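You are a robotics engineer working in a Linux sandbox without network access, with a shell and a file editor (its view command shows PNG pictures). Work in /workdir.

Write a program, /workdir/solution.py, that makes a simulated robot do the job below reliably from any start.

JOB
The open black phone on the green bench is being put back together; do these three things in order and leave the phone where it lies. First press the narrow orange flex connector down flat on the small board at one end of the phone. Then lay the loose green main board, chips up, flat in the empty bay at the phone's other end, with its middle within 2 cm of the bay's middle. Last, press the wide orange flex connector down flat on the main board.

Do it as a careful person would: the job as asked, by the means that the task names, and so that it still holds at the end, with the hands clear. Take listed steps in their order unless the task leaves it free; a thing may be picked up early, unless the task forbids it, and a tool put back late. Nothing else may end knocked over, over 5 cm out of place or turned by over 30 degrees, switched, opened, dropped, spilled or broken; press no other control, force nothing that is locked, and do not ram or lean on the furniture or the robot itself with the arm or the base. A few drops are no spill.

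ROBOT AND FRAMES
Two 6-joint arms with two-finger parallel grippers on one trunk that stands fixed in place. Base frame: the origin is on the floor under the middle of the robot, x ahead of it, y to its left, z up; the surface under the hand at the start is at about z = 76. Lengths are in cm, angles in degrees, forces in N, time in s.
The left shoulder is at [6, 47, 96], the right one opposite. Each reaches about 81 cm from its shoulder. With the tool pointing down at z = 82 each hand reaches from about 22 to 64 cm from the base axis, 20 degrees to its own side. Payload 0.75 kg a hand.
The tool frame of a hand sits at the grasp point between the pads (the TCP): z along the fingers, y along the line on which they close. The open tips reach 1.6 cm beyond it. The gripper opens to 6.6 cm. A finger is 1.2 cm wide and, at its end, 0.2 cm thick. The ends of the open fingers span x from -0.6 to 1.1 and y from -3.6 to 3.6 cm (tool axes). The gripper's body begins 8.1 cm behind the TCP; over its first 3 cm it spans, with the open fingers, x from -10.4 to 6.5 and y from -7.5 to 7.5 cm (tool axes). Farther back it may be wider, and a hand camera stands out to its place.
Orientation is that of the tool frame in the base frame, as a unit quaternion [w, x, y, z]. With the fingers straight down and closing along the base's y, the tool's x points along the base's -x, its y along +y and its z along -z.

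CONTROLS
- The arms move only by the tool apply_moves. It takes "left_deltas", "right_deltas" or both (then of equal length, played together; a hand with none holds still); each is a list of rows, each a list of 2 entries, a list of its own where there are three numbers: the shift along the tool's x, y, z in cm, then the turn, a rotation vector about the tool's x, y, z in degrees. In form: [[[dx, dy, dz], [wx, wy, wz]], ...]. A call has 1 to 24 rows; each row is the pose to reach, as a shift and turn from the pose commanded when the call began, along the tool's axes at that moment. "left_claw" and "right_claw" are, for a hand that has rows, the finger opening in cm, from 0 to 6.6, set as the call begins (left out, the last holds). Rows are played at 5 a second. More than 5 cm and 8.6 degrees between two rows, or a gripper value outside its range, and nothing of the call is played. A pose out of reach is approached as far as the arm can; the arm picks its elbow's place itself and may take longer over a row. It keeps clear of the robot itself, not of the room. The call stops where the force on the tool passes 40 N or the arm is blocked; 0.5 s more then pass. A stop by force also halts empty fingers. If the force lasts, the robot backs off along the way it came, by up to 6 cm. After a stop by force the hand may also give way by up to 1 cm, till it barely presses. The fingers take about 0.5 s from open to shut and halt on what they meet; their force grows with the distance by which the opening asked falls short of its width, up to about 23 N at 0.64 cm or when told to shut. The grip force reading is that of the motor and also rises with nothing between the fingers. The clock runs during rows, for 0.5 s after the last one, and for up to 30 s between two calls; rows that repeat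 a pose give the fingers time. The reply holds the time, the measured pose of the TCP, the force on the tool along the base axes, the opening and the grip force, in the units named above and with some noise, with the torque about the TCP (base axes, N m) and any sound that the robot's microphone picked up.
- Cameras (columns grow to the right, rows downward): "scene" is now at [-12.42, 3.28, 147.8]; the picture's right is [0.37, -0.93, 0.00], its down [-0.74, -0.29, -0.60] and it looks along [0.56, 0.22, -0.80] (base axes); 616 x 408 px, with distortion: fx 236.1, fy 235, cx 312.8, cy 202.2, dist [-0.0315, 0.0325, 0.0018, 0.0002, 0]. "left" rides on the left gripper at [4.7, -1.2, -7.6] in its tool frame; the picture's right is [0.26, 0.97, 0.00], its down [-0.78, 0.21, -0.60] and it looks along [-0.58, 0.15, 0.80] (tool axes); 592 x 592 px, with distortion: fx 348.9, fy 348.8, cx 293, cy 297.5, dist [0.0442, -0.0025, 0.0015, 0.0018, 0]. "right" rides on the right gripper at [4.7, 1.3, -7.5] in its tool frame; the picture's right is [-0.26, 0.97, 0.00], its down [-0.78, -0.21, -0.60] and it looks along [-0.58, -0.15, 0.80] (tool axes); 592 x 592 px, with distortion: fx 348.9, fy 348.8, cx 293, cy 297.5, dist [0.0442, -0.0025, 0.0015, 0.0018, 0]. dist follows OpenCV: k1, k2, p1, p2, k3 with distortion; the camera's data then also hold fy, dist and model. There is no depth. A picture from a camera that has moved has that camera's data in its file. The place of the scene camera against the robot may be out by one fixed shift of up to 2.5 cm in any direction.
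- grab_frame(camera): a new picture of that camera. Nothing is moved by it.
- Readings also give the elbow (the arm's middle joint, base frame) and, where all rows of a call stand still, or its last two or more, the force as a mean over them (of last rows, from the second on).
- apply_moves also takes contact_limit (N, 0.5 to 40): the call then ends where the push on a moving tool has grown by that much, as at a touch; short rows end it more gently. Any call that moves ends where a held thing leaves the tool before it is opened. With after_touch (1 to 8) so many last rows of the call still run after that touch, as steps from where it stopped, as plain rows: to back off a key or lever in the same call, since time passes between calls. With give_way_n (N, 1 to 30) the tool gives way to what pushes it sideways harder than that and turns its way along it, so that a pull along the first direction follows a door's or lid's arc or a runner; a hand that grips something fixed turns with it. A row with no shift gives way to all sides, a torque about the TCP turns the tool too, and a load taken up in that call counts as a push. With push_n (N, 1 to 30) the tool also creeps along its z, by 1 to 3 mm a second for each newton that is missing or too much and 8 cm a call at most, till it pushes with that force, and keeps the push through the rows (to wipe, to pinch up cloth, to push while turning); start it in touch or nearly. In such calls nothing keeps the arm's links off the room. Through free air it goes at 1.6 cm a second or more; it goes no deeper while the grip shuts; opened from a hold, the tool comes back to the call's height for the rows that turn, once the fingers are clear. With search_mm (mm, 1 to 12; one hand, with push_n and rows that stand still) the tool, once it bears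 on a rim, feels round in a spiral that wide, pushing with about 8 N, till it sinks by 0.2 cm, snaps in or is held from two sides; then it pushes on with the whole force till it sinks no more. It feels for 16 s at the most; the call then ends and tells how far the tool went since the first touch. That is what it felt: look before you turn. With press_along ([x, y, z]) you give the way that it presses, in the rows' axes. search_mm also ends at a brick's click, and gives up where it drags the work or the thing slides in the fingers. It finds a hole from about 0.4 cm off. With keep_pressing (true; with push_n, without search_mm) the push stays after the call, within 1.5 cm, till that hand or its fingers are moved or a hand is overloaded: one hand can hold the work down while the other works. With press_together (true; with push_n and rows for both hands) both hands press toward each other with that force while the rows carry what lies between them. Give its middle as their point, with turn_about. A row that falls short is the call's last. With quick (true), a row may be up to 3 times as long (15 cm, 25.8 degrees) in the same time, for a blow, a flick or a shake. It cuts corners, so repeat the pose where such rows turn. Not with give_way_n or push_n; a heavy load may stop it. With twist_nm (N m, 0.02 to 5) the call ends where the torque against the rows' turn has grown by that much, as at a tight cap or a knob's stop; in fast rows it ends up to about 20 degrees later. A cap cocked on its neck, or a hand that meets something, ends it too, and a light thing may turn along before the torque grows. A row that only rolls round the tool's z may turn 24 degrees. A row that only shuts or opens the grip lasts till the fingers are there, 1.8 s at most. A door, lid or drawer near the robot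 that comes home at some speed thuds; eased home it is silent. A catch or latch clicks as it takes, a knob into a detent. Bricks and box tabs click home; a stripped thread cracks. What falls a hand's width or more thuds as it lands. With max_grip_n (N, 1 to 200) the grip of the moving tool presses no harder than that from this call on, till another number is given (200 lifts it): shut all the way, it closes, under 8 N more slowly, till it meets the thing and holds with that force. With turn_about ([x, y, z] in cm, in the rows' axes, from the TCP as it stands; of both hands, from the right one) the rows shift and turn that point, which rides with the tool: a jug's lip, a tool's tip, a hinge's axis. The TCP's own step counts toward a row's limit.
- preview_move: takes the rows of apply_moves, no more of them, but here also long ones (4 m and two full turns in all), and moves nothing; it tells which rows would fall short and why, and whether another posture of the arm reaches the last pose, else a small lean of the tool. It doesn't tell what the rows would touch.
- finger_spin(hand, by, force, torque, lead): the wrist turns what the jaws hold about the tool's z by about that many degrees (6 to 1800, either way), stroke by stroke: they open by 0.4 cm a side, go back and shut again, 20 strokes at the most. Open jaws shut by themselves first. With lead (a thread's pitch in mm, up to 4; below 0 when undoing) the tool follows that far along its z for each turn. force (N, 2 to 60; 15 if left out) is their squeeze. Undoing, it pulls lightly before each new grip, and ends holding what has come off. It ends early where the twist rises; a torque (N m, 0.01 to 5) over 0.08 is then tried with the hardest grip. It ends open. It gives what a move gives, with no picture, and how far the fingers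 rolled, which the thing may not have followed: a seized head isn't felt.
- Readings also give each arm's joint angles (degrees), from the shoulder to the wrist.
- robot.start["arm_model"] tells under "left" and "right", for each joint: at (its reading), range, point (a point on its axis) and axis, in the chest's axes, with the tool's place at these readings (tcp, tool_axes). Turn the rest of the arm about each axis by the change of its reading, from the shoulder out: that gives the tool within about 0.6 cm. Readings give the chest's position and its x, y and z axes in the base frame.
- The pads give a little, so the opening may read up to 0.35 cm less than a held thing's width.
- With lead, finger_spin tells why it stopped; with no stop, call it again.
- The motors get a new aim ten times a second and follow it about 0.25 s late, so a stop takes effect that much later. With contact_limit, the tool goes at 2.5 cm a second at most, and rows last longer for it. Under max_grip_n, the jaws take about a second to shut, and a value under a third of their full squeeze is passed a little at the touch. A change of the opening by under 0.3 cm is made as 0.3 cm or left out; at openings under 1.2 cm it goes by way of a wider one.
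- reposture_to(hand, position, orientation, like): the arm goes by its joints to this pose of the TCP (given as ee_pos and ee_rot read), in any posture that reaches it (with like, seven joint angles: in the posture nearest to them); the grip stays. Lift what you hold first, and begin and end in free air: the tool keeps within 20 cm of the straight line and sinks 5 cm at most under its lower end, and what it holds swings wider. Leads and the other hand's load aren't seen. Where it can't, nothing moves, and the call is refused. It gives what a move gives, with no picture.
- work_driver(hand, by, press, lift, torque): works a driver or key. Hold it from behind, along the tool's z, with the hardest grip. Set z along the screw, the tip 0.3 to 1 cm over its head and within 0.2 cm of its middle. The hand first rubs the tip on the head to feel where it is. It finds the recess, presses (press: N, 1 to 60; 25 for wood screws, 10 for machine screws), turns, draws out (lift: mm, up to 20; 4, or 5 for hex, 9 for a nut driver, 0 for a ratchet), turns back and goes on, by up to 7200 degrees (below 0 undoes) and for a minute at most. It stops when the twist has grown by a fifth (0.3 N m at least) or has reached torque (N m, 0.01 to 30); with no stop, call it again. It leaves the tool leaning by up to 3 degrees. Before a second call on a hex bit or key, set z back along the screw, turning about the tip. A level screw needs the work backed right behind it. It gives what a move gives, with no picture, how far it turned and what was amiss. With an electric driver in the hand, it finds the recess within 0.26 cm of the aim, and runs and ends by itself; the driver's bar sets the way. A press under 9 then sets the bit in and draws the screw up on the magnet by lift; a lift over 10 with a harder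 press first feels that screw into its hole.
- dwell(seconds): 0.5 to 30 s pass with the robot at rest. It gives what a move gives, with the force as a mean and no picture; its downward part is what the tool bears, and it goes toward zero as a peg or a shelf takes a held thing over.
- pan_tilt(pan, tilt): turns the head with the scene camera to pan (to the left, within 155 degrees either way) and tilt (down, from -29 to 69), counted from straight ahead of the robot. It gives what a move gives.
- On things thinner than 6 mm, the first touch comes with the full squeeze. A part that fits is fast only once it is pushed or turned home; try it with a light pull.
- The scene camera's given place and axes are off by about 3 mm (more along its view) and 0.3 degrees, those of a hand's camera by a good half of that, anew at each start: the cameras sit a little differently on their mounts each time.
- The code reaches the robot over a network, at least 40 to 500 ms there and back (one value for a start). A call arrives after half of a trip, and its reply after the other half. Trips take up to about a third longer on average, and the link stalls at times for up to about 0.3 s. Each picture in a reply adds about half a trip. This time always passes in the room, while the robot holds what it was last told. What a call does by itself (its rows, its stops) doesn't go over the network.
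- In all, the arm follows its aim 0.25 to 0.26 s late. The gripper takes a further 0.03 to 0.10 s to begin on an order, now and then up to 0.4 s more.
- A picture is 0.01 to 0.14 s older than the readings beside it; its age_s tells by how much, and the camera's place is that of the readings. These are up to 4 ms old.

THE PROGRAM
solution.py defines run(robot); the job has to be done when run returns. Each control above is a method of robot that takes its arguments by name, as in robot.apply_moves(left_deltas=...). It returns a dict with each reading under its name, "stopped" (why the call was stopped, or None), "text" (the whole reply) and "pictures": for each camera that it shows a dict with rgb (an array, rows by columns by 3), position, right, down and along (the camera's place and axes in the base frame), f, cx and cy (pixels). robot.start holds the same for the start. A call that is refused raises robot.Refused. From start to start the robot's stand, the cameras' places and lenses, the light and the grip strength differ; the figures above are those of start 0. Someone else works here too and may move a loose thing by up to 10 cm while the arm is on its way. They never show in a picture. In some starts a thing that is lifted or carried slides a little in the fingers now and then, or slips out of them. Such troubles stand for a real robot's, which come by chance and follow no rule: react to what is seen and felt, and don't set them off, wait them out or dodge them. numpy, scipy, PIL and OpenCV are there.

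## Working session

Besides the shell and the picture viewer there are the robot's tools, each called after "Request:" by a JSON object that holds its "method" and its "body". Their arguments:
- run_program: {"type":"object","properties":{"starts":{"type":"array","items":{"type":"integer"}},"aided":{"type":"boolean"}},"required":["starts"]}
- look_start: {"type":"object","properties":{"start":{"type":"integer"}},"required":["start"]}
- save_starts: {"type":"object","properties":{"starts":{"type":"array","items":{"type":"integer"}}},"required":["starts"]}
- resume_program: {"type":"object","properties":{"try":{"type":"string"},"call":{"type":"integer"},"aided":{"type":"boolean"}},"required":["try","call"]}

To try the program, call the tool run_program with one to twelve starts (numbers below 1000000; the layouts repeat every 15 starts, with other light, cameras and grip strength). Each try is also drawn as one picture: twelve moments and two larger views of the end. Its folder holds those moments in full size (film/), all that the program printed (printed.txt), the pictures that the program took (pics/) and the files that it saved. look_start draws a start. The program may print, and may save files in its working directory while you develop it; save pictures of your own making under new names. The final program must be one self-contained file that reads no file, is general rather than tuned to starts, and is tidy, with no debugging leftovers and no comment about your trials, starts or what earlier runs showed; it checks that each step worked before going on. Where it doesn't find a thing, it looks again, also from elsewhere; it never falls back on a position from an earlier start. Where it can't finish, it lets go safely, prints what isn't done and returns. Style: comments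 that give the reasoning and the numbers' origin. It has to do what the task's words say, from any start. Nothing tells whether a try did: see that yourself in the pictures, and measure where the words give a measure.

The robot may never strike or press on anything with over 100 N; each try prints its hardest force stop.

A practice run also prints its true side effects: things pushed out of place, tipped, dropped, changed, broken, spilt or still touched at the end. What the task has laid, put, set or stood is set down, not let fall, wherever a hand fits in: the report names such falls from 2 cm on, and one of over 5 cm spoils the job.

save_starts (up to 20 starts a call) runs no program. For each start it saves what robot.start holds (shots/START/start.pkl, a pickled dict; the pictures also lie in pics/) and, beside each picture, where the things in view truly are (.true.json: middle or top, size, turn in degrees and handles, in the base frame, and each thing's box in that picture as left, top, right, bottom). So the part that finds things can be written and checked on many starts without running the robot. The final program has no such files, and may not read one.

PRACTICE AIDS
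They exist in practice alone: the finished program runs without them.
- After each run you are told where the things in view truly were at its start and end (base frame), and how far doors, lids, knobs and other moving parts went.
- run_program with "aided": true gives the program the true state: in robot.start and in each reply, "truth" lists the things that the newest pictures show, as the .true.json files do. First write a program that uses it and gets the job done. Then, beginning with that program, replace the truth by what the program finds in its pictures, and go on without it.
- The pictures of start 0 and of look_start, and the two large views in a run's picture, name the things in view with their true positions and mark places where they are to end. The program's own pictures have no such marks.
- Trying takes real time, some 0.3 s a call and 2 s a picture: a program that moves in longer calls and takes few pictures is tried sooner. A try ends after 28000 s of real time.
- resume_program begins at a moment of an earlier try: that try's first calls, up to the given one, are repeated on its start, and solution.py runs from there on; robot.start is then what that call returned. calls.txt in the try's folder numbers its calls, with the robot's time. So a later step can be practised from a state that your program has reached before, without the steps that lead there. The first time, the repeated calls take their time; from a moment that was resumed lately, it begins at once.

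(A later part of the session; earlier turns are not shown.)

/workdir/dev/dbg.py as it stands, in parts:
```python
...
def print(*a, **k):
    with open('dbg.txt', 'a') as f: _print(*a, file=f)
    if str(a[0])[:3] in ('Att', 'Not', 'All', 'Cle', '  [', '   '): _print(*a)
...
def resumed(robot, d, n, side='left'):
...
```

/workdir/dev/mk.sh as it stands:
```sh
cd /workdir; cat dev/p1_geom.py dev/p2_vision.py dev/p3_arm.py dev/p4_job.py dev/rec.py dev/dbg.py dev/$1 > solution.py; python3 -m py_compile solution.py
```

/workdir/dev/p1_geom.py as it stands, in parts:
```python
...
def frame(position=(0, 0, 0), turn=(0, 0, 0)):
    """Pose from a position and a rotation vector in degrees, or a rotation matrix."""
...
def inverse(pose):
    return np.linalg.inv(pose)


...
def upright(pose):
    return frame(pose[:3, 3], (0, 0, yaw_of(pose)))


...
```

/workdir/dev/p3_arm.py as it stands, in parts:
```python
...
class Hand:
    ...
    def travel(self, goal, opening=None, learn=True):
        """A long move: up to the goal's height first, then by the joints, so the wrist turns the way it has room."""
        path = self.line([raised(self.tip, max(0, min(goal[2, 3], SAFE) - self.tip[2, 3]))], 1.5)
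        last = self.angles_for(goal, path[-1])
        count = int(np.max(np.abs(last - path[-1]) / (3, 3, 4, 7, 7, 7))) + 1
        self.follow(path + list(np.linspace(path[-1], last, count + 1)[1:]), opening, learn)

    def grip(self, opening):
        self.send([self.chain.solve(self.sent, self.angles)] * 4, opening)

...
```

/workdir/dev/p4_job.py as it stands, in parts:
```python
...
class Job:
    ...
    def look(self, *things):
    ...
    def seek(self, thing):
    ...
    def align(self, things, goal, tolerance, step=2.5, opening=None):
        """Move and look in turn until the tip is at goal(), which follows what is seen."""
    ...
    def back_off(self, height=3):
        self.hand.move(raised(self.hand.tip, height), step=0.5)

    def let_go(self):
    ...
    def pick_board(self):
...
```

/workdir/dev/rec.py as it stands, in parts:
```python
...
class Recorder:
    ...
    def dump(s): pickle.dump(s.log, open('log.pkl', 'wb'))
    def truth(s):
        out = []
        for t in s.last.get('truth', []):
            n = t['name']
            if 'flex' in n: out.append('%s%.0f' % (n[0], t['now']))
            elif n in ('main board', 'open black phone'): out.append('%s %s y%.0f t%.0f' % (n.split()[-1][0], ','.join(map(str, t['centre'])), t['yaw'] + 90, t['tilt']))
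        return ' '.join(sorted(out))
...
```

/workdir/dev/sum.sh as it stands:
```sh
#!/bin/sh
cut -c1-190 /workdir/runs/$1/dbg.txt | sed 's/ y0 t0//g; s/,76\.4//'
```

```bash
cd /workdir && cat dev/p3_arm.py dev/rec.py dev/dbg.py dev/f3.py
```

```text
# ---------------------------------------------------------------- arm and hand

TIP = frame((0.31, 0, 1.6), np.diag([-1.0, 1.0, -1.0]))
OPEN = 6.6

FINGER_EDGES = [((-0.47, 0, 0.08), (0.47, 0, 0.08), (0, 1, 0)),
                ((0.47, 0, 0.08), (1.39, 0.25, 2.68), (0, 1, 0)),
                ((-0.47, 0.35, 0.08), (-1.01, 1.42, 2.68), (1, 0, 0))]
FINGER = np.array([[(-0.6, -0.1, 0), (0.6, -0.1, 0), (0.6, 0.45, 0), (-0.6, 0.45, 0)],
                   [(-1.2, -0.1, 2.7), (1.6, -0.1, 2.7), (1.6, 1.6, 2.7), (-1.2, 1.6, 2.7)]])
KNUCKLE = np.array([[(-1.6, 1.0, 5.0), (0, 1.0, 5.0), (0, 2.8, 5.0), (-1.6, 2.8, 5.0)],
                    [(-1.8, 1.0, 5.6), (0, 1.0, 5.6), (0, 2.8, 5.6), (-1.8, 2.8, 5.6)]])
SAG = np.array([0.0, -0.7, 0.3, 0.0, 0.0, 0.0])
PLAY = np.array([0.15, 1.2, 0.4, 0.2, 0.22, 0.2])
SLIP = np.array([0.08, 0.15, 0.2, 0.2, 0.25, 0.25])
MOBILITY = np.array([0.2, 0.4, 0.5, 0.15, 0.25, 0.4])
REACH = 57.0
WRIST = 21.6
BENCH = 76.0
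SAFE = BENCH + 10


class Trouble(Exception):
    """A step went wrong in a way that a fresh attempt may mend."""


class Chain:
    """An arm's joints, from the robot's own arm model."""

    def __init__(self, start, side):
        model = start["arm_model"][side]
        chest = frame(start["chest position"], np.array(start["chest axes"]).T)
        self.moving = [i for i, (low, high) in enumerate(model["range"]) if high > low]
        self.low, self.high = np.array(model["range"])[self.moving].T
        self.zero = np.array(model["at"])[self.moving]
        self.points = carry(chest, model["point"])[self.moving]
        self.axes = np.array(model["axis"])[self.moving] @ chest[:3, :3].T
        self.tip = chest @ frame(model["tcp"], np.array(model["tool_axes"]).T) @ TIP

    def forward(self, angles):
        """The tip's pose, and how it shifts (cm) and turns (degrees) for a degree of each joint."""
        pose, axes, points = np.eye(4), [], []
        for axis, point, angle in zip(self.axes, self.points, angles - self.zero):
            axes.append(pose[:3, :3] @ axis)
            points.append(carry(pose, point))
            pose = pose @ frame(point, axis * angle) @ frame(-point)
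        pose = pose @ self.tip
        return pose, np.vstack([np.radians(np.cross(axes, pose[:3, 3] - points).T), np.transpose(axes)])

    def solve(self, goal, angles):
        """The joint angles for this pose of the tip, found from these angles on."""
        angles = np.array(angles, float)
        for _ in range(40):
            pose, jacobian = self.forward(angles)
            miss = error_to(goal, pose)
            if np.abs(miss).max() < 2e-3:
                return (angles + 180) % 360 - 180
            step = np.linalg.solve(jacobian.T @ jacobian + 1e-5 * np.eye(6), jacobian.T @ miss)
            angles += step / max(1, np.abs(step).max() / 15)
        raise Trouble("a pose is out of reach")


class Hand:
    def __init__(self, robot, side):
        self.robot, self.side = robot, side
        self.chain = Chain(robot.start, side)
        self.skew = np.eye(4)
        self.read(robot.start)
        self.sent = self.reading
        self.sag, self.play, self.learning = SAG, PLAY, 0.5
        self.mount, self.mount_share = None, -1
        self.calibrate(View(robot.start["pictures"][side]))

    @property
    def tip(self):
        return self.reading @ self.skew

    def read(self, reply):
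        w, x, y, z = reply[self.side + "_ee_rot"]
        self.reading = frame(reply[self.side + "_ee_pos"], Rotation.from_quat([x, y, z, w]).as_matrix()) @ TIP
        self.angles = self.chain.solve(self.reading, np.array(reply[self.side + "_joint angles"])[self.chain.moving])
        self.opening = reply[self.side + "_grip_width"]

    def angles_for(self, goal, near):
        return self.chain.solve(goal @ inverse(self.skew), near)

    def distance(self, point):
        return np.linalg.norm(point[:2] - self.chain.points[0, :2])

    def within_reach(self, pose):
        shoulder, pose = self.chain.points[0, :2], pose.copy()
        pose[:2, 3] = shoulder + (pose[:2, 3] - shoulder) * min(1, REACH / self.distance(pose[:3, 3]))
        return pose

    def leaning(self, pose):
        """The pose with the hand leant toward the shoulder as far as the wrist's reach asks for."""
        x, y = (pose[:2, 3] - self.chain.points[0, :2]) / self.distance(pose[:3, 3])
        lean = np.degrees(np.clip((self.distance(pose[:3, 3]) - REACH) / WRIST, 0, 0.6))
        return frame(pose[:3, 3], (lean * y, -lean * x, 0)) @ frame(turn=pose[:3, :3])

    def turn_to_spare(self, goal):
        """The turn about the vertical that keeps the wrist's last joint clear of its stops at goal."""
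        angles = self.angles_for(goal, self.angles)
        return frame(turn=(np.clip(angles[5], -168, 168) - angles[5]) * self.chain.forward(angles)[1][5, 5] * UP)

    def send(self, rows, opening=None):
        """Play rows of joint angles."""
        if np.any((rows < self.chain.low) | (rows > self.chain.high)):
            raise Trouble(f"a joint of the {self.side} arm would reach its stop")
        poses = [self.sent]
        for row in rows:
            poses += stages(poses[-1], self.chain.forward(row)[0], 4.5, 8)
        for first in range(1, len(poses), 24):
            part = poses[first:first + 24]
            steps = [TIP @ inverse(self.sent) @ pose @ inverse(TIP) for pose in part]
            order = {self.side + "_deltas": [[step[:3, 3].tolist(), turn_of(step).tolist()] for step in steps]}
            if opening is not None:
                order[self.side + "_claw"] = float(opening)
            reply = self.robot.apply_moves(**order)
            self.read(reply)
            if reply["stopped"]:
                self.sent, self.learning = self.reading, 0.9
                raise Trouble(f"the {self.side} arm was stopped: {reply['stopped']}")
            self.sent = part[-1]
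        return reply

    def follow(self, path, opening, learn):
        rows, way, mark, run = [], np.zeros(6), path[0], np.zeros(6)
        slides = np.ptp(path, axis=0) > SLIP
        for before, after in zip(path, path[1:]):
            moves = slides & (np.abs(after - mark) > 0.05)
            new_way = np.where(moves, np.sign(after - mark), way)
            run = np.where(new_way == way, run, 0) + moves * (after - mark)
            if np.any(np.abs(new_way - way) * self.play > 0.4):
                rows.append(before + self.sag + new_way * self.play)
            way, mark = new_way, np.where(moves, after, mark)
            rows.append(after + self.sag + way * self.play)
        self.send(rows + [rows[-1]] * 2 + [path[-1] + self.sag], opening)
        if learn:
            short = np.clip(path[-1] - self.angles, -3 * self.learning, 3 * self.learning) * (np.abs(run) > 0.3)
            self.sag = self.sag + self.learning * short
            self.play = np.clip(self.play + 0.12 * way * short, 0.6 * PLAY, 2 * PLAY)
            self.learning = max(0.25, 0.8 * self.learning)

    def line(self, goals, step):
        path = [self.angles]
        for start, end in zip([self.tip, *goals], goals):
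            for pose in stages(start, end, step, 6):
                path.append(self.angles_for(pose, path[-1]))
        if np.abs(np.diff(path, axis=0)).max() > 90:
            raise Trouble(f"the {self.side} wrist has no room for that turn")
        return path

    def move(self, *goals, step=2.5, opening=None, learn=True):
        self.follow(self.line(goals, step), opening, learn)

    def travel(self, goal, opening=None, learn=True):
        """A long move: up to the goal's height first, then by the joints, so the wrist turns the way it has room."""
        path = self.line([raised(self.tip, max(0, min(goal[2, 3], SAFE) - self.tip[2, 3]))], 1.5)
        last = self.angles_for(goal, path[-1])
        count = int(np.max(np.abs(last - path[-1]) / (3, 3, 4, 7, 7, 7))) + 1
        self.follow(path + list(np.linspace(path[-1], last, count + 1)[1:]), opening, learn)

    def grip(self, opening):
        self.send([self.chain.solve(self.sent, self.angles)] * 4, opening)

    def creep(self, goal, tolerance):
        waited, last = np.zeros(6), np.zeros(6)
        for _ in range(20):
            miss = error_to(goal, self.tip)
            if np.all(np.abs(miss) < tolerance):
                break
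            system = np.vstack([self.chain.forward(self.angles)[1] / tolerance[:, None], np.diag(1 / MOBILITY)])
            wanted = np.linalg.lstsq(system, np.append(miss / tolerance, np.zeros(6)), rcond=None)[0]
            waited, last = np.where(wanted * last > 0, waited + 1, 0), wanted
            limit = self.play * (0.8 + 0.04 * waited) + 0.5 * np.abs(wanted)
            self.send([self.angles + self.sag + np.clip(10 * wanted, -limit, limit)])
        self.send([self.angles + self.sag])

    def press(self, force):
        """Press straight down, harder and harder up to this force (N); True if something snapped in."""
        lever = self.chain.forward(self.angles)[1][2]
        rest = self.angles + self.sag
        slack, down = -np.sign(lever) * self.play * (np.abs(lever) > 0.2), -lever / (lever @ lever)
        for depths in np.arange(0.1, 4.55, 0.1).reshape(-1, 3):
            reply = self.send([rest + min(1, depth / 0.3) * slack + depth * down for depth in depths])
            if "snap" in str(reply.get("heard")):
                return True
            if reply[self.side + "_contact_force"][2] > force:
                break
        return False

    def view(self, picture=None):
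        view = View(picture or self.robot.grab_frame(camera=self.side)["pictures"][self.side])
        if self.mount_share < 0.95 and self.opening > OPEN - 0.1:
            self.calibrate(view)
        view.pose = self.tip @ self.mount
        for sign in (-1, 1):
            for part in (FINGER, KNUCKLE):
                end, shaft = view.project(carry(self.tip, (part + (0, self.opening / 2, 0)) * (1, sign, 1)))
                view = view.without(np.array([end, end + 8 * (shaft - end)]))
        return view

    def level(self, flat):
        """Take a thing that lies flat as a spirit level; returns its pose in the corrected frame."""
        eye = (self.tip @ self.mount)[:3, 3]
        righting = frame(eye, np.degrees(np.cross(flat[:3, 2], UP))) @ frame(-eye)
        self.skew = inverse(self.reading) @ righting @ self.tip
        return righting @ flat

    def calibrate(self, view):
        view = copy.copy(view)
        view.pose = inverse(self.reading) @ view.pose
        shares = (np.arange(14)[:, None] + 1) / 15
        points, tangents, sides = [], [], []
        for mirror in (np.array([1, -1, 1]), np.array([1, 1, 1])):
            for start, end, inward in map(np.array, FINGER_EDGES):
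                points.extend((start + shares * (end - start) + (0, self.opening / 2, 0)) * mirror)
                tangents.extend([(end - start) * mirror] * len(shares))
                sides.extend([inward * mirror] * len(shares))
        points, tangents, sides = map(np.array, (points, tangents, sides))
        darker = np.full(points.shape, -3 ** -0.5)
        rgb, view.rgb = view.rgb, np.minimum(view.rgb.max(axis=2, keepdims=True), 90).repeat(3, axis=2)
        rough, _, _ = fit_edges(view, lambda shift: points + shift, tangents, sides, darker, [0.3] * 3,
                                (20, 16, 12, 12, 8, 8))
        view.rgb = rgb
        fine, _, fitting = fit_edges(view, lambda shift: points + rough + shift, tangents, sides, darker, [0.3] * 3,
                                     (5, 4, 3, 2, 2))
        if fitting.mean() > self.mount_share:
            self.mount, self.mount_share = frame(-rough - fine) @ view.pose, fitting.mean()


import pickle, time
np.set_printoptions(precision=2, suppress=True, linewidth=200)
class Recorder:
    def __init__(s, robot):
        s.robot = robot; s.start = robot.start; s.Refused = robot.Refused; s.log = [('start', {}, robot.start)]; s.n = 0; s.last = robot.start; s.clock = 0
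    def __getattr__(s, name):
        def call(**kw):
            r = getattr(s.robot, name)(**kw); s.n += 1; s.last = r; s.clock = r.get('clock', s.clock)
            s.log.append((name, kw, r))
            if r.get('stopped'): print('  [%d] STOPPED' % s.n, r['stopped'])
            for l in r['text'].split('\n'):
                if 'sound' in l or 'hear' in l or 'micro' in l: print('  [%d]' % s.n, l)
            return r
        return call
    def dump(s): pickle.dump(s.log, open('log.pkl', 'wb'))
    def truth(s):
        out = []
        for t in s.last.get('truth', []):
            n = t['name']
            if 'flex' in n: out.append('%s%.0f' % (n[0], t['now']))
            elif n in ('main board', 'open black phone'): out.append('%s %s y%.0f t%.0f' % (n.split()[-1][0], ','.join(map(str, t['centre'])), t['yaw'] + 90, t['tilt']))
        return ' '.join(sorted(out))
def thing(r, name):
    for t in r['truth']:
        if t['name'] == name: return t
def show(T): return '%s %s' % (T[:3, 3], turn_of(T))
_run = run
_print = print
def print(*a, **k):
    with open('dbg.txt', 'a') as f: _print(*a, file=f)
    if str(a[0])[:3] in ('Att', 'Not', 'All', 'Cle', '  [', '   '): _print(*a)
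def _fmt(s): return ' '.join(s.split()).replace('[ ', '[')
def _say(job, s):
    rb = job.hands[0].robot
    print(_fmt('%d %.0fs %s' % (rb.n, rb.clock, s)), '|', rb.truth())
_goal = [None]
def _wrap(name, after=None, before=None):
    f = getattr(Job, name)
    def g(self, *a, **k):
        if before: before(self, *a)
        r = f(self, *a, **k)
        if after: after(self, r, *a)
        return r
    setattr(Job, name, g)
def _looked(job, r, *things):
    s = 'look'
    if _goal[0]: s += ' miss %s' % error_to(_goal[0](), job.hand.tip)
    elif job.phone in things: s += ' tip %s' % (inverse(job.phone.pose) @ job.hand.tip)[:3, 3]
    elif job.held is None: s += ' tipB %s' % (inverse(job.board.pose) @ job.hand.tip)[:3, 3]
    if job.held is not None and job.phone not in things: s += ' held %.2f %s' % (job.hand.opening, show(inverse(job.held @ GRIP)))
    if job.board in things and job.phone in things:
        b = inverse(job.phone.pose) @ job.board.pose
        s += ' edge %s %s' % (carry(b, (0, -2.25, 0)), turn_of(b))
    _say(job, s)
_wrap('look', _looked)
_al = Job.align
def _align(self, things, goal, *a, **k):
    _goal[0] = goal
    try: _al(self, things, goal, *a, **k)
    finally: _goal[0] = None
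Job.align = _align
_wrap('flex_angle', lambda j, r, f: _say(j, 'ANGLE %s %.1f' % (f.name[:4], r)))
_wrap('in_bay', lambda j, r: _say(j, 'SEATED %s z %s' % (r, j.lie()[:, 2])))
_wrap('seek', lambda j, r, t: _say(j, 'seek %s %s skew %s' % (t.name, show(t.pose), turn_of(j.hand.skew))))
for _n in ('nudge', 'pick_board', 'slide_in', 'press_flex', 'push_home'): _wrap(_n, None, lambda j, *a, n=_n: _say(j, '== ' + n))
_pr = Hand.press
def _press(h, force):
    n = h.robot.n; r = _pr(h, force)
    print('%d PRESS %s %s' % (h.robot.n, r, [x[2][h.side + '_contact_force'][2] for x in h.robot.log[n:]]), h.robot.last[h.side + '_contact_force']); return r
Hand.press = _press
def run(robot):
    rb = Recorder(robot)
    try: _run(rb)
    finally: rb.dump()
class _Fake:
    def __init__(s, start): s.start = start
def resumed(robot, d, n, side='left'):
    log = pickle.load(open('/workdir/runs/%s/log.pkl' % d, 'rb'))
    job = Job(_Fake(log[0][2])); rb = Recorder(robot); rb.log = log[:n + 1]; rb.n = n; rb.start = log[0][2]
    T = {}
    for name, kw, r in log[1:n + 1]:
        T.update({x['name']: x for x in r.get('truth', [])})
        for h in job.hands:
            if 'left_ee_pos' in r: h.read(r)
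            if name == 'apply_moves' and h.side + '_deltas' in kw:
                row = kw[h.side + '_deltas'][-1]
                h.sent = h.reading if r['stopped'] else h.sent @ inverse(TIP) @ frame(row[0], row[1]) @ TIP
    for h in job.hands: h.robot = rb
    job.hand = job.hands[side == 'right']
    if T:
        t = T['open black phone']; job.phone.pose = frame((*t['centre'][:2], 76), (0, 0, t['yaw'] + 90))
        t = T['main board']; job.board.pose = frame((*t['centre'][:2], t['centre'][2] - 0.15), (0, 0, t['yaw'] + 90))
    return job, rb
DROPS = [(-0.6, 9.6, 0), (-0.3, 7.6, 0), (-0.6, 10.75, 0)]
def run(robot):
    job, rb = resumed(robot, '024_start17', 30)
    try:
        h = job.hand
        h.sag = np.array([0, -0.9, 0.6, 0, 0, 0])
        job.seek(job.phone); job.seek(job.board); job.pick_board()
        for x, y, yaw in DROPS:
            goal = lambda: upright(job.phone.pose) @ frame((x, y, 2.1), (4, 0, yaw)) @ inverse(job.held)
            h.travel(goal()); job.look(job.board, job.phone); job.align([job.board, job.phone], goal, (0.3, 0.12, 0.3), step=0.4)
            h.grip(5.2); job.held = None; job.back_off(); job.look(job.phone)
            print('    DROP', x, y, rb.truth())
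            for attempt in range(3):
                try:
                    job.let_go(); job.seek(job.phone); job.seek(job.board); job.pick_board(); print('    picked', rb.truth()); break
                except Trouble as t: print('    trouble', t, rb.truth())
            else: break
    finally: rb.dump()
```

```bash
cd /workdir && cat dev/p4_job.py
```

```text
# ---------------------------------------------------------------- the job

BACKWARD = frame(turn=(0, 0, 180))
GRIP = frame((-2.5, 0, 0)) @ BACKWARD
CORNERS = np.array([(x, y, 0) for x in (-3.45, 3.45) for y in (-2.25, 2.25)])
BOARD_BOX = np.vstack([1.04 * CORNERS, 1.04 * CORNERS + 0.3 * UP])
BAY = frame((-0.1, 5.55, 0.29))
SPOTS = [(38, 0), (38, 13), (48, 0), (48, 13), (29, 0), (29, 13), (38, -12), (38, 26), (48, 26), (29, 26)]
ATTEMPTS = 10


class Thing:
    def __init__(self, name, look, level, flat):
        self.name, self.look, self.level, self.flat, self.pose = name, look, level, flat, None


class Job:
    def __init__(self, robot):
        self.hands = [Hand(robot, "left"), Hand(robot, "right")]
        self.phone, self.board = Thing("phone", PHONE, BENCH, True), Thing("main board", BOARD, BENCH + 0.7, False)
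        self.hand = None
        self.held = None
        self.board_rest = None
        self.snapped = False
        for hand in self.hands:
            view = hand.view(robot.start["pictures"][hand.side])
            for thing in (self.phone, self.board):
                if thing.pose is None:
                    thing.pose = find(view, thing.look, thing.level, view.pose[:2, 3] + (8, 0), 20)

    # -- seeing

    def uncovered(self, view, thing):
        if thing is self.board or self.board.pose is None:
            return view
        return view.without(view.project(carry(self.board.pose, BOARD_BOX)))

    def look(self, *things):
        view = self.hand.view()
        if self.held is not None:
            self.board.pose = self.hand.tip @ self.held
        for thing in things:
            guess, tilt = (upright(thing.pose), 0.5) if thing.flat else (thing.pose, 4)
            pose = track(self.uncovered(view, thing), thing.look, guess, tilt)
            if pose is None:
                raise Trouble(f"the {thing.name} isn't where it was")
            thing.pose = pose
        if self.held is not None:
            self.held = inverse(self.hand.tip) @ self.board.pose
            self.check_hold()
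        return view

    def seek(self, thing):
        hand = self.hand
        last = np.array(SPOTS[0]) if thing.pose is None else thing.pose[:2, 3]
        mirror = (1, 1 if hand.side == "left" else -1)
        spots = sorted(np.array(SPOTS) * mirror, key=lambda spot: np.linalg.norm(spot - last))
        for spot, height in [(last, 9)] + [(spot, 17) for spot in [last] + spots]:
            hand.travel(hand.within_reach(frame((spot[0] - 1, spot[1], BENCH + height)) @ BACKWARD), OPEN)
            pose = find(self.uncovered(hand.view(), thing), thing.look, thing.level, spot, height + 2,
                        tilt=3 if thing.flat else 8)
            if pose is not None:
                thing.pose = hand.level(pose) if thing.flat else pose
                if height == 9:
                    return
                last = thing.pose[:2, 3]
                hand.travel(hand.within_reach(frame((last[0] - 1, last[1], BENCH + 9)) @ BACKWARD), OPEN)
                self.look(thing)
                return
        thing.pose = None
        raise Trouble(f"the {thing.name} is nowhere to be seen")

    def place_of(self, thing, point=(0, 0, 0)):
        if thing.pose is None:
            self.use(self.hands[self.hand is self.hands[0]])
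            self.seek(thing)
        return carry(thing.pose, point)

    # -- moving

    def park(self, hand):
        hand.travel(frame((32, 27 if hand.side == "left" else -27, BENCH + 20)) @ BACKWARD, OPEN, learn=False)

    def use(self, hand):
        if hand is not self.hand:
            self.park(self.hands[hand is self.hands[0]])
            self.hand = hand

    def use_nearest(self, *points):
        self.use(min(self.hands, key=lambda hand: max(map(hand.distance, points))))

    def on_phone(self, point):
        return self.hand.leaning(upright(self.phone.pose) @ frame(point) @ BACKWARD)

    def align(self, things, goal, tolerance, step=2.5, opening=None):
        """Move and look in turn until the tip is at goal(), which follows what is seen."""
        tolerance = np.append(np.broadcast_to(tolerance, 3), np.array([2, 2, 1]) + 2 * np.min(tolerance))
        for attempt in range(8):
            miss = np.abs(error_to(goal(), self.hand.tip))
            if attempt and np.all(miss < tolerance):
                return
            if np.any(miss > np.maximum(tolerance, 0.3)) or not attempt and opening is not None:
                self.hand.move(goal(), step=step, opening=opening)
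            else:
                self.hand.creep(goal(), 0.6 * tolerance)
            self.look(*things)
        raise Trouble(f"the {self.hand.side} hand doesn't get to its place")

    def back_off(self, height=3):
        self.hand.move(raised(self.hand.tip, height), step=0.5)

    def let_go(self):
        if self.hand is None:
            return
        if self.held is not None and self.holds_board():
            self.back_off(1)
            goal = self.board_rest @ inverse(self.held)
            self.hand.travel(raised(goal, 1.2))
            self.hand.move(raised(goal, 0.1 + self.jut()), step=0.3, learn=False)
            self.board.pose = self.board_rest
        if self.held is not None:
            self.held = None
            self.hand.grip(5.5)
        if self.hand.tip[2, 3] < BENCH + 3:
            self.back_off()

    # -- the flex connectors

    def flex_angle(self, flex):
        x, y, _ = carry(flex.hinge, (0, 0.5, 0))
        for shift in (2, 0):
            self.hand.move(self.on_phone((x + shift, y, 4)), opening=OPEN)
            angle = flex.angle(self.look(self.phone), self.phone.pose)
            if angle is not None:
                return angle
        raise Trouble(f"the {flex.name} can't be made out")

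    def press_flex(self, flex):
        def over(length, height):
            return self.on_phone(carry(flex.hinge, (0, length, height)))

        aim = 0.62 * flex.length
        self.align([self.phone], lambda: over(-1.2, 2.2), 0.4, opening=0)
        self.align([self.phone], lambda: over(-1.2, 0.75), (0.3, 0.35, 0.2), step=0.5)
        self.align([self.phone], lambda: over(aim, 0.75), (0.2, 0.15, 0.3), step=0.4)
        self.hand.move(over(aim, -0.05), step=0.2, learn=False)
        self.hand.press(8)
        self.look(self.phone)
        x, y, z = (inverse(self.phone.pose @ flex.hinge) @ self.hand.tip)[:3, 3]
        self.back_off()
        if abs(x) > flex.width / 2 + 0.2 or not 0.25 < y < flex.length + 0.15 or z > 0.2:
            raise Trouble(f"the fingers didn't take the {flex.name} all the way down")
        angle = self.flex_angle(flex)
        if angle > 8:
            raise Trouble(f"the {flex.name} still stands at {angle:.0f} degrees")

    # -- the main board

    def holds_board(self):
        return abs(self.hand.opening - 4.45) < 0.35

    def jut(self):
        return max(0, -inverse(self.held)[2, 3])

    def check_hold(self):
        x, y, z = (inverse(self.held @ GRIP))[:3, 3]
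        if not self.holds_board():
            raise Trouble("the main board isn't between the fingers")
        if abs(x) > 0.9 or not -0.3 < z < 0.35 or tilt_of(self.held) > 12:
            raise Trouble("the main board sits badly in the fingers")

    def pick_board(self):
        hand = self.hand
        grip = GRIP @ hand.turn_to_spare(self.board.pose @ GRIP)

        def over(height):
            return raised(self.board.pose, height) @ grip

        hand.travel(over(3.5), 5.5)
        self.look(self.board)
        self.align([self.board], lambda: over(0.8), (0.3, 0.2, 0.25), step=0.7)
        for depth in (0.12, 0.25):
            hand.move(over(-depth), step=0.25, learn=False)
            self.look(self.board)
            _, y, z = (inverse(over(0)) @ hand.tip)[:3, 3]
            if abs(y) > 0.5:
                raise Trouble("a finger has come down on the main board")
            if z < 0.05:
                break
        if self.board_rest is None:
            self.board_rest = self.board.pose
        self.held, self.snapped = inverse(grip), False
        hand.grip(3.6)
        self.look(self.board)
        self.back_off(0.8)
        self.look(self.board)

    def slide_in(self):
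        def board_at(y, z, slope=8):
            slanted = frame((BAY[0, 3], y, z), (slope, 0, 0)) @ frame((0, 2.25, 0))
            return upright(self.phone.pose) @ slanted @ inverse(self.held)

        things = [self.board, self.phone]
        self.hand.travel(board_at(5.2, 1.9))
        self.look(*things)
        self.align(things, lambda: board_at(4.8, 1.25), (0.15, 0.3, 0.2), step=0.4)
        self.align(things, lambda: board_at(4.7, 0.64), (0.15, 0.3, 0.12), step=0.3)
        self.align(things, lambda: board_at(3.75, 0.64), (0.15, 0.25, 0.25), step=0.3)
        self.align(things, lambda: board_at(3.5, 0.85 + self.jut(), 4), (0.15, 0.2, 0.17), step=0.3)
        self.align(things, lambda: board_at(3.32, 0.85 + self.jut(), 4), (0.14, 0.1, 0.15), step=0.3)
        self.held = None
        self.hand.grip(self.hand.opening + 0.4)
        self.look(*things)
        self.back_off()

    def lie(self):
        """The board's corners in the bay's frame."""
        return carry(inverse(self.phone.pose @ BAY) @ self.board.pose, CORNERS)

    def nudge(self):
        corners = self.lie()
        overhang = (corners - CORNERS) * np.sign(CORNERS)
        corner, axis = np.unravel_index(overhang[:, :2].argmax(), (4, 2))
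        outward = np.eye(3)[axis] * np.sign(CORNERS[corner])
        spot = CORNERS[corner] * np.where(outward, 1, 0.7 if outward[1] < 0 else 0.4)
        edge = carry(inverse(self.phone.pose) @ self.board.pose, spot)
        edge[2] = 0.67 if outward[1] < 0 else 1.04
        start = edge + outward * ((0.47, 0.35)[axis] + 0.35)
        self.align([self.phone], lambda: self.on_phone(start + 1.5 * UP), 0.4, opening=0)
        self.align([self.phone], lambda: self.on_phone(start), (0.2, 0.2, 0.06), step=0.4)
        self.hand.move(self.on_phone(start - outward * (0.7 + overhang[corner, axis])), step=0.15, learn=False)
        self.look(self.phone)
        self.back_off()

    def in_bay(self):
        self.hand.move(self.on_phone((-2, 4.5, 4)), opening=OPEN)
        self.look(self.board, self.phone)
        shifts = self.lie() - CORNERS
        return np.abs(shifts[:, :2]).max() < 0.25 and shifts[:, 2].max() < 0.32

    def is_home(self):
        return self.in_bay() and self.lie()[:, 2].mean() < (0.1 if self.snapped else 0.055)

    def push_home(self):
        def over(height):
            return self.on_phone(carry(BAY, (0, 0, height)))

        self.align([self.phone], lambda: over(1.8), 0.4, opening=0)
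        self.align([self.phone], lambda: over(0.8), (0.2, 0.15, 0.25), step=0.4)
        self.hand.move(over(0.3), step=0.2, learn=False)
        self.snapped = self.hand.press(26)
        self.back_off()

    def seat_board(self):
        nudges = 0
        while not self.in_bay():
            if nudges == 3 or np.abs(self.lie() - CORNERS).max() > 1.2:
                raise Trouble("the main board doesn't lie flat in its bay")
            self.nudge()
            nudges += 1
        if not self.snapped:
            self.push_home()
        if not self.is_home():
            self.snapped = False
            raise Trouble("the main board hasn't gone home in its bay")

    # -- the three steps

    def narrow_step(self):
        self.use_nearest(self.place_of(self.phone, NARROW.hinge[:3, 3]))
        self.seek(self.phone)
        self.press_flex(NARROW)

    def board_step(self):
        self.use_nearest(self.place_of(self.phone, BAY[:3, 3]), self.place_of(self.board))
        self.seek(self.phone)
        self.seek(self.board)
        if np.abs(self.lie() - CORNERS).max() > 1.2:
            self.pick_board()
            self.slide_in()
        self.seat_board()

    def wide_step(self):
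        self.press_flex(WIDE)
        if not self.is_home():
            raise Trouble("the main board no longer lies flat in its bay")

    def finish(self):
        self.let_go()
        self.park(self.hand)


def run(robot):
    job = Job(robot)
    steps = [("press the narrow flex connector down", job.narrow_step),
             ("lay the main board in its bay", job.board_step),
             ("press the wide flex connector down", job.wide_step)]
    done, failures = 0, [0] * len(steps)
    while done < len(steps) and max(failures) < ATTEMPTS:
        name, step = steps[done]
        try:
            job.let_go()
            step()
            done += 1
        except (Trouble, robot.Refused) as trouble:
            failures[done] += 1
            print(f"Attempt {failures[done]} to {name} failed: {trouble}.")
            done = min(done, 1)  # the wide flex is only pressed on a board that was just seen to be seated
    for _ in range(ATTEMPTS):
        try:
            job.finish()
            break
        except (Trouble, robot.Refused) as trouble:
            print(f"Clearing the hand was held up: {trouble}.")
    left = [name for name, _ in steps[done:]]
    print(f"Not done: {'; '.join(left)}." if left else "All three steps are done.")
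```

Request:
{"method": "resume_program", "body": {"try": "024_start17", "call": 30, "aided": true}}

```text
start 17: the program crashed; ended at 111 s after 16 calls; force stops 0; side effects: phone main is still touched; picture: runs/025_start17/film.png
truly, at the start (base frame, cm): narrow flex connector middle [39.0, -8.5, 76.8], turned to 22.0 degrees (shut 0.0, open 100.0); main board middle [37.0, 14.0, 77.4], turned -90.0 degrees; main board bay top [38.0, 3.6, 76.3], turned -89.0 degrees; wide flex connector middle [38.1, 1.7, 76.9], turned to 24.0 degrees (shut 0.0, open 100.0); alcohol dabber pot middle [48.5, 22.5, 78.6], turned -90.0 degrees; opening pick middle [48.9, 30.1, 76.1], turned 10.0 degrees; charging board middle [37.4, -9.1, 76.5], turned -90.0 degrees; opening pick middle [49.8, 33.7, 76.1], turned -40.0 degrees; ceramic soldering tile middle [37.0, 14.0, 76.6], turned -90.0 degrees; open black phone middle [38.0, -2.0, 76.4], turned -90.0 degrees; opening pick middle [49.4, 37.0, 76.1], turned -90.0 degrees; board brush middle [57.4, 30.3, 76.4], turned -10.0 degrees; screw tray middle [43.3, 44.6, 76.9], turned -90.0 degrees; warmer dial middle [55.5, -9.5, 79.8], turned to 0.0 degrees (shut 0.0, open 270.0); warmer switch middle [56.1, -14.8, 79.8], turned to -11.0 degrees (shut -11.0, open 11.0); flux jar lid middle [50.0, -27.0, 78.8], turned -90.0 degrees
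truly, at the end (base frame, cm): narrow flex connector middle [39.0, -8.6, 76.6], turned to 1.4 degrees (shut 0.0, open 100.0); main board middle [36.9, 7.5, 78.1], turned -91.0 degrees; main board bay top [38.0, 3.6, 76.3], turned -89.0 degrees; wide flex connector middle [38.1, 1.7, 76.9], turned to 24.0 degrees (shut 0.0, open 100.0); ceramic soldering tile middle [37.1, 13.7, 76.6], turned -89.0 degrees; open black phone middle [38.0, -2.0, 76.4], turned -90.0 degrees; charging board middle [37.4, -9.1, 76.5], turned -90.0 degrees; alcohol dabber pot middle [48.5, 22.5, 78.6], turned -90.0 degrees; bench drawer middle [46.3, -4.2, 65.9], slid to 0.0 (shut 0.0, open 32.0); flux swab middle [39.1, -31.0, 76.3], turned -4.0 degrees; flux jar lid middle [50.0, -27.0, 78.8], turned -90.0 degrees; warmer dial middle [55.5, -9.5, 79.8], turned to 0.0 degrees (shut 0.0, open 270.0); flux jar middle [50.0, -27.0, 77.5], turned -90.0 degrees; cell tester middle [63.0, 15.5, 77.2], turned -90.0 degrees; warmer switch middle [56.1, -14.8, 79.8], turned to -11.0 degrees (shut -11.0, open 11.0); screen warmer middle [63.0, -7.0, 80.5], turned -90.0 degrees
truly, parts that move: narrow flex connector turns from 0 (shut) to 100 (open) degrees: 22 at the start, 1 to 22 on the way, 1.4 at the end; wide flex connector turns from 0 (shut) to 100 (open) degrees: 24 at the start, 24 to 24 on the way, 24 at the end; warmer dial turns from 0 (shut) to 270 (open) degrees: 0 at the start, 0 to 0 on the way, 0 at the end; warmer switch turns from -11 (shut) to 11 (open) degrees: -11 at the start, -11 to -11 on the way, -11 at the end; bench drawer slides from 0 (shut) to 320 (open) mm: 0 at the start, 0 to 0 on the way, 0 at the end; power key slides from 0 (shut) to 1 (open) mm: -0 at the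 start, -0 to -0 on the way, -0 at the end
Traceback (most recent call last):
  File "solution.py", line 1004, in run
    h.travel(goal()); job.look(job.board, job.phone); job.align([job.board, job.phone], goal, (0.3, 0.12, 0.3), step=0.4)
                      ~~~~~~~~^^^^^^^^^^^^^^^^^^^^^^
  File "solution.py", line 942, in g
    r = f(self, *a, **k)
  File "solution.py", line 631, in look
    raise Trouble(f"the {thing.name} isn't where it was")
<run_path>.Trouble: the phone isn't where it was
```

```bash
cd /workdir && sh dev/sum.sh 025_start17; ls runs/025_start17/pics; cat dev/pics.py
```

```text
32 88s seek phone [38.31 -1.49 75.76] [-0. 0. 4.28] skew [-2.12 1.95 0.04] | b 37.0,14.0,77.4 n1 p 38.0,-2.0 w24
34 94s seek main board [37.09 14.45 76.93] [-0.07 -0.64 5.58] skew [-2.12 1.95 0.04] | b 37.0,14.0,77.4 n1 p 38.0,-2.0 w24
34 94s == pick_board | b 37.0,14.0,77.4 n1 p 38.0,-2.0 w24
36 97s look tipB [-2.49 -0.3 3.61] | b 37.0,14.0,77.4 n1 p 38.0,-2.0 w24
38 100s look miss [0.07 -0.15 -0.15 0.2 0.21 0.34] | b 37.0,14.0,77.4 n1 p 38.0,-2.0 w24
40 103s look tipB [-2.51 0.15 0.01] | b 37.0,14.0,77.4 n1 p 38.0,-2.0 w24
42 105s look held 4.40 [0.26 -0.03 0.02] [0.26 -0.16 -0.06] | b 37.3,14.1,77.4 n1 p 38.0,-2.0 w24
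44 108s look held 4.40 [0.26 -0.03 0.02] [0.25 -0.13 -0.06] | b 37.2,14.2,78.2 n1 p 38.0,-2.0 w24
042_left.json
042_left.png
045_left.json
045_left.png
048_left.json
048_left.png
050_left.json
050_left.png
053_left.json
053_left.png
055_left.json
055_left.png
057_left.json
057_left.png
060_left.json
060_left.png
062_left.json
062_left.png
import sys,pickle,cv2; sys.path.append('/workdir/dev'); from mont import mont
log=pickle.load(open('/workdir/runs/%s/log.pkl'%sys.argv[1],'rb')); ims=[]
rows=int(sys.argv[4])
for n in map(int,sys.argv[5:]):
    im=list(log[n][2]['pictures'].values())[0]['rgb'][:rows,:,::-1].copy(); cv2.putText(im,str(n),(5,rows-8),0,0.7,(0,255,255),2); ims.append(im)
mont(ims,int(sys.argv[2]),'/workdir/v/m.png',float(sys.argv[3]))
```

```bash
cd /workdir && python3 dev/pics.py 025_start17 2 1 592 44 46
```

```text
(no output)
```

View /workdir/v/m.png

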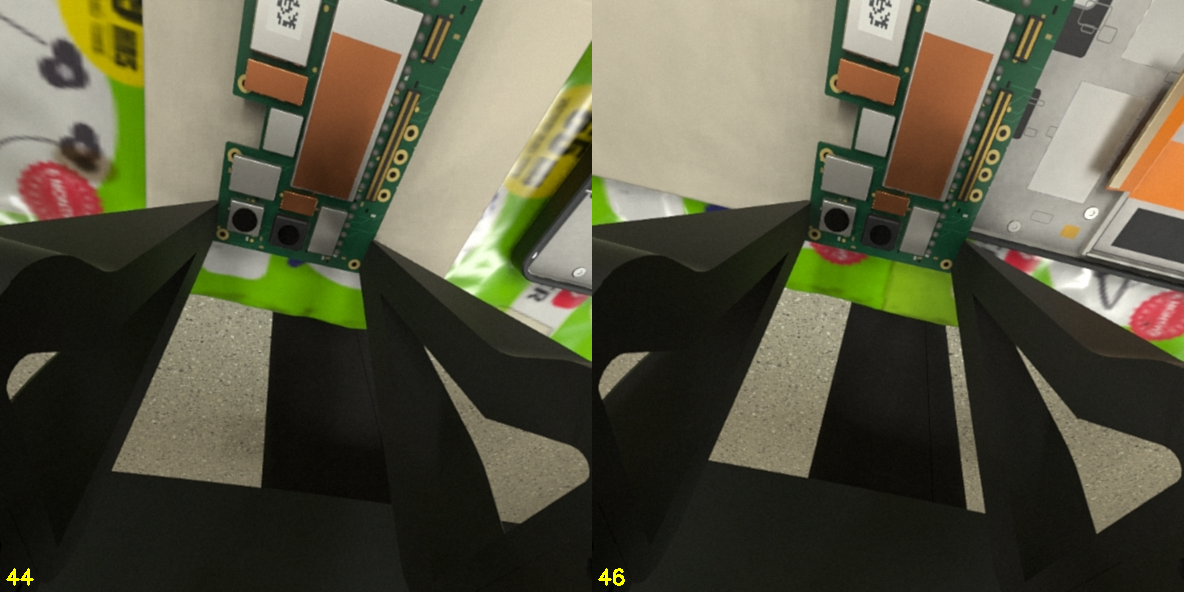

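```bash
cd /workdir && cat > dev/f3.py <<'E'
DROPS = [(-0.6, 9.6, 0), (-0.3, 7.6, 0), (-0.6, 10.75, 0)]
def run(robot):
    job, rb = resumed(robot, '024_start17', 30)
    try:
        h = job.hand
        h.sag = np.array([0, -0.9, 0.6, 0, 0, 0])
        job.seek(job.phone); job.seek(job.board); job.pick_board()
        for x, y, yaw in DROPS:
            goal = lambda y=y: upright(job.phone.pose) @ frame((x, y, 2.1), (4, 0, yaw)) @ inverse(job.held)
            h.travel(goal(7)); job.look(job.board, job.phone); job.align([job.board], goal, (0.3, 0.12, 0.3), step=0.4)
            h.grip(5.2); job.held = None; job.back_off(); job.look()
            print('    DROP', x, y, rb.truth())
            for attempt in range(3):
                try:
                    job.let_go(); job.seek(job.phone); job.seek(job.board); job.pick_board(); print('    picked', rb.truth()); break
                except Trouble as t: print('    trouble', t, rb.truth())
            else: break
    finally: rb.dump()
E
sh dev/mk.sh f3.py
```

```text
(no output)
```

Request:
{"method": "resume_program", "body": {"try": "024_start17", "call": 30, "aided": true}}

```text
start 17: the program ran to its end; ended at 239 s after 94 calls; force stops 0; side effects: phone main doesn't lie flat; picture: runs/026_start17/film.png
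truly, at the start (base frame, cm): narrow flex connector middle [39.0, -8.5, 76.8], turned to 22.0 degrees (shut 0.0, open 100.0); main board middle [37.0, 14.0, 77.4], turned -90.0 degrees; main board bay top [38.0, 3.6, 76.3], turned -89.0 degrees; wide flex connector middle [38.1, 1.7, 76.9], turned to 24.0 degrees (shut 0.0, open 100.0); alcohol dabber pot middle [48.5, 22.5, 78.6], turned -90.0 degrees; opening pick middle [48.9, 30.1, 76.1], turned 10.0 degrees; charging board middle [37.4, -9.1, 76.5], turned -90.0 degrees; opening pick middle [49.8, 33.7, 76.1], turned -40.0 degrees; ceramic soldering tile middle [37.0, 14.0, 76.6], turned -90.0 degrees; open black phone middle [38.0, -2.0, 76.4], turned -90.0 degrees; opening pick middle [49.4, 37.0, 76.1], turned -90.0 degrees; board brush middle [57.4, 30.3, 76.4], turned -10.0 degrees; screw tray middle [43.3, 44.6, 76.9], turned -90.0 degrees; warmer dial middle [55.5, -9.5, 79.8], turned to 0.0 degrees (shut 0.0, open 270.0); warmer switch middle [56.1, -14.8, 79.8], turned to -11.0 degrees (shut -11.0, open 11.0); flux jar lid middle [50.0, -27.0, 78.8], turned -90.0 degrees
truly, at the end (base frame, cm): narrow flex connector middle [39.1, -8.8, 76.6], turned to 1.5 degrees (shut 0.0, open 100.0); main board middle [38.0, 6.3, 76.9], turned -86.0 degrees; main board bay top [38.2, 3.4, 76.3], turned -89.0 degrees; wide flex connector middle [38.3, 1.4, 76.9], turned to 23.9 degrees (shut 0.0, open 100.0); ceramic soldering tile middle [37.0, 14.2, 76.6], turned -90.0 degrees; open black phone middle [38.1, -2.2, 76.4], turned -90.0 degrees; power key middle [42.0, -0.4, 76.4], slid to -0.0 (shut 0.0, open 0.1); charging board middle [37.5, -9.4, 76.5], turned -90.0 degrees; bench drawer middle [46.3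, -4.2, 65.9], slid to 0.0 (shut 0.0, open 32.0); alcohol dabber pot middle [48.5, 22.5, 78.6], turned -90.0 degrees; flux swab middle [39.1, -31.0, 76.3], turned -4.0 degrees; warmer dial middle [55.5, -9.5, 79.8], turned to 0.0 degrees (shut 0.0, open 270.0); flux jar lid middle [50.0, -27.0, 78.8], turned -90.0 degrees; flux jar middle [50.0, -27.0, 77.5], turned -90.0 degrees; cell tester middle [63.0, 15.5, 77.2], turned -90.0 degrees; warmer switch middle [56.1, -14.8, 79.8], turned to -11.0 degrees (shut -11.0, open 11.0)
truly, parts that move: narrow flex connector turns from 0 (shut) to 100 (open) degrees: 22 at the start, 1.4 to 22 on the way, 1.5 at the end; wide flex connector turns from 0 (shut) to 100 (open) degrees: 24 at the start, 23.9 to 24 on the way, 23.9 at the end; warmer dial turns from 0 (shut) to 270 (open) degrees: 0 at the start, 0 to 0 on the way, 0 at the end; warmer switch turns from -11 (shut) to 11 (open) degrees: -11 at the start, -11 to -11 on the way, -11 at the end; bench drawer slides from 0 (shut) to 320 (open) mm: 0 at the start, 0 to 0 on the way, 0 at the end; power key slides from 0 (shut) to 1 (open) mm: -0 at the start, -0 to -0 on the way, -0 at the end
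    DROP -0.6 9.6 b 37.3,7.6,77.2 y-1 t6 n1 p 38.0,-2.0,76.4 y0 t0 w24
    picked b 37.4,7.5,77.9 y1 t5 n1 p 38.1,-2.2,76.4 y0 t0 w24
    DROP -0.3 7.6 b 38.0,6.2,77.0 y5 t18 n1 p 38.1,-2.2,76.4 y0 t0 w24
    trouble a finger has come down on the main board b 38.0,6.2,77.0 y5 t18 n1 p 38.1,-2.2,76.4 y0 t0 w24
    trouble the main board isn't between the fingers b 38.0,6.2,77.0 y5 t19 n1 p 38.1,-2.2,76.4 y0 t0 w24
    trouble the main board isn't between the fingers b 38.0,6.3,76.9 y4 t18 n2 p 38.1,-2.2,76.4 y0 t0 w24
```

```bash
cd /workdir && sh dev/sum.sh 026_start17
```

```text
32 88s seek phone [38.27 -1.48 75.76] [-0. 0. 4.28] skew [-2.13 1.98 0.03] | b 37.0,14.0,77.4 n1 p 38.0,-2.0 w24
34 94s seek main board [37.13 14.44 76.94] [-0.08 -0.95 5.55] skew [-2.13 1.98 0.03] | b 37.0,14.0,77.4 n1 p 38.0,-2.0 w24
34 94s == pick_board | b 37.0,14.0,77.4 n1 p 38.0,-2.0 w24
36 97s look tipB [-2.5 -0.25 3.54] | b 37.0,14.0,77.4 n1 p 38.0,-2.0 w24
38 100s look miss [0.08 -0.17 -0.12 -0.1 -0.01 0.17] | b 37.0,14.0,77.4 n1 p 38.0,-2.0 w24
40 103s look tipB [-2.44 0.13 0. ] | b 37.0,14.0,77.4 n1 p 38.0,-2.0 w24
42 105s look held 4.40 [-0.02 -0.03 0. ] [-0.01 0.37 0.69] | b 37.1,14.0,77.4 y-1 t0 n1 p 38.0,-2.0 w24
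44 107s look held 4.40 [-0.02 -0.03 0. ] [0.05 0.37 0.68] | b 37.0,14.1,78.2 y-1 t0 n1 p 38.0,-2.0 w24
46 111s look tip [-3.51 7.08 1.81] edge [-1.08 4.76 1.62] [4.42 0.27 -1.05] | b 37.0,5.0,77.9 y-1 t4 n1 p 38.0,-2.0 w24
48 114s look miss [-0.03 -0.1 0.21 -0.27 -0.2 0.07] held 4.40 [-0.02 -0.03 0. ] [0. 0.38 0.57] | b 37.3,7.7,78.0 y0 t4 n1 p 38.0,-2.0 w24
51 119s look tipB [-2.53 0.39 2.75] | b 37.3,7.6,77.2 y-1 t6 n1 p 38.0,-2.0 w24
    DROP -0.6 9.6 b 37.3,7.6,77.2 y-1 t6 n1 p 38.0,-2.0 w24
53 124s seek phone [38.37 -1.5 75.77] [-0. 0. 4.42] skew [-2.18 2.02 0.03] | b 37.3,7.6,77.2 y-1 t6 n1 p 38.0,-2.0 w24
55 128s seek main board [37.47 8.12 76.8 ] [4.98 -0.42 4.77] skew [-2.18 2.02 0.03] | b 37.3,7.6,77.2 y-1 t6 n1 p 38.0,-2.0 w24
55 128s == pick_board | b 37.3,7.6,77.2 y-1 t6 n1 p 38.0,-2.0 w24
57 132s look tipB [-2.31 0.23 3.65] | b 37.3,7.6,77.2 y-1 t6 n1 p 38.0,-2.0 w24
59 135s look miss [0.07 -0.05 0.04 0.09 -0.04 0.14] | b 37.3,7.6,77.2 y-1 t6 n1 p 38.0,-2.0 w24
61 138s look tipB [-2.47 0.08 0.13] | b 37.3,7.6,77.2 y0 t5 n1 p 38.1,-2.1 w24
63 140s look tipB [-2.36 -0.09 0.08] | b 37.3,7.5,77.2 y1 t5 n1 p 38.1,-2.2 w24
65 143s look held 4.40 [-0.06 -0.03 0.01] [-0.27 0.45 -0.17] | b 37.5,7.4,77.3 y1 t5 n1 p 38.1,-2.2 w24
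67 145s look held 4.40 [-0.06 -0.03 0.01] [-0.25 0.44 -0.17] | b 37.4,7.5,77.9 y1 t5 n1 p 38.1,-2.2 w24
    picked b 37.4,7.5,77.9 y1 t5 n1 p 38.1,-2.2 w24
69 148s look tip [-3.26 6.99 2. ] edge [-0.85 4.69 1.82] [4.08 0.2 -0.78] | b 37.4,4.7,78.1 y-1 t4 n1 p 38.1,-2.2 w24
71 150s look miss [-0.07 -0.06 0.07 -0. 0.1 -0.03] held 4.40 [-0.06 -0.03 0.01] [-0.21 0.41 -0.17] | b 38.0,5.4,78.1 y0 t4 n1 p 38.1,-2.2 w24
74 155s look tipB [-2.48 0.28 2.92] | b 38.0,6.2,77.0 y5 t18 n1 p 38.1,-2.2 w24
    DROP -0.3 7.6 b 38.0,6.2,77.0 y5 t18 n1 p 38.1,-2.2 w24
76 159s seek phone [38.49 -1.79 75.84] [0. -0. 4.26] skew [-1.98 1.93 0.03] | b 38.0,6.2,77.0 y5 t18 n1 p 38.1,-2.2 w24
78 163s seek main board [38.13 6.57 76.53] [-18.2 -0.35 9.91] skew [-1.98 1.93 0.03] | b 38.0,6.2,77.0 y5 t18 n1 p 38.1,-2.2 w24
78 163s == pick_board | b 38.0,6.2,77.0 y5 t18 n1 p 38.1,-2.2 w24
80 168s look tipB [-2.9 -1.4 3.28] | b 38.0,6.2,77.0 y5 t18 n1 p 38.1,-2.2 w24
82 170s look miss [0.02 0.1 -0.23 0.33 0.46 0.01] | b 38.0,6.2,77.0 y5 t18 n1 p 38.1,-2.2 w24
84 173s look tipB [-2.43 -0.5 0.58] | b 38.0,6.2,77.0 y5 t18 n1 p 38.1,-2.2 w24
    trouble a finger has come down on the main board b 38.0,6.2,77.0 y5 t18 n1 p 38.1,-2.2 w24
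87 182s seek phone [38.51 -1.63 75.71] [-0. 0. 4.28] skew [-2.37 2.14 0.03] | b 38.0,6.2,77.0 y5 t18 n1 p 38.1,-2.2 w24
89 186s seek main board [38.28 6.62 76.52] [-17.8 -0.75 9.88] skew [-2.37 2.14 0.03] | b 38.0,6.2,77.0 y5 t18 n1 p 38.1,-2.2 w24
89 186s == pick_board | b 38.0,6.2,77.0 y5 t18 n1 p 38.1,-2.2 w24
91 190s look tipB [-2.8 -1.39 3.1 ] | b 38.0,6.2,77.0 y5 t18 n1 p 38.1,-2.2 w24
93 193s look miss [0.03 0.02 -0.26 0.26 0.09 0.13] | b 38.0,6.2,77.0 y5 t18 n1 p 38.1,-2.2 w24
102 201s look miss [-0.02 0.03 -0.14 0.43 0.14 -0.1 ] | b 38.0,6.2,77.0 y5 t18 n1 p 38.1,-2.2 w24
104 204s look tipB [-2.36 -0.46 0.52] | b 38.0,6.2,77.0 y5 t18 n1 p 38.1,-2.2 w24
106 207s look tipB [-2.36 -0.49 0.38] | b 38.0,6.2,77.0 y5 t18 n1 p 38.1,-2.2 w24
    trouble the main board isn't between the fingers b 38.0,6.2,77.0 y5 t19 n1 p 38.1,-2.2 w24
112 219s seek phone [38.53 -1.66 75.8 ] [0. -0. 4.41] skew [-2.31 2.13 0.03] | b 38.0,6.3,76.9 y4 t18 n2 p 38.1,-2.2 w24
114 223s seek main board [38.21 6.71 76.48] [-17.51 -0.83 8.32] skew [-2.31 2.13 0.03] | b 38.0,6.3,76.9 y4 t18 n2 p 38.1,-2.2 w24
114 223s == pick_board | b 38.0,6.3,76.9 y4 t18 n2 p 38.1,-2.2 w24
116 227s look tipB [-2.89 -1.3 3.09] | b 38.0,6.3,76.9 y4 t18 n2 p 38.1,-2.2 w24
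118 230s look miss [0.06 -0.02 -0.21 0.18 0.05 -0.12] | b 38.0,6.3,76.9 y4 t18 n2 p 38.1,-2.2 w24
120 233s look tipB [-2.44 -0.5 0.49] | b 38.0,6.3,76.9 y4 t18 n2 p 38.1,-2.2 w24
122 236s look tipB [-2.4 -0.49 0.45] | b 38.0,6.3,76.9 y4 t18 n2 p 38.1,-2.2 w24
    trouble the main board isn't between the fingers b 38.0,6.3,76.9 y4 t18 n2 p 38.1,-2.2 w24
```

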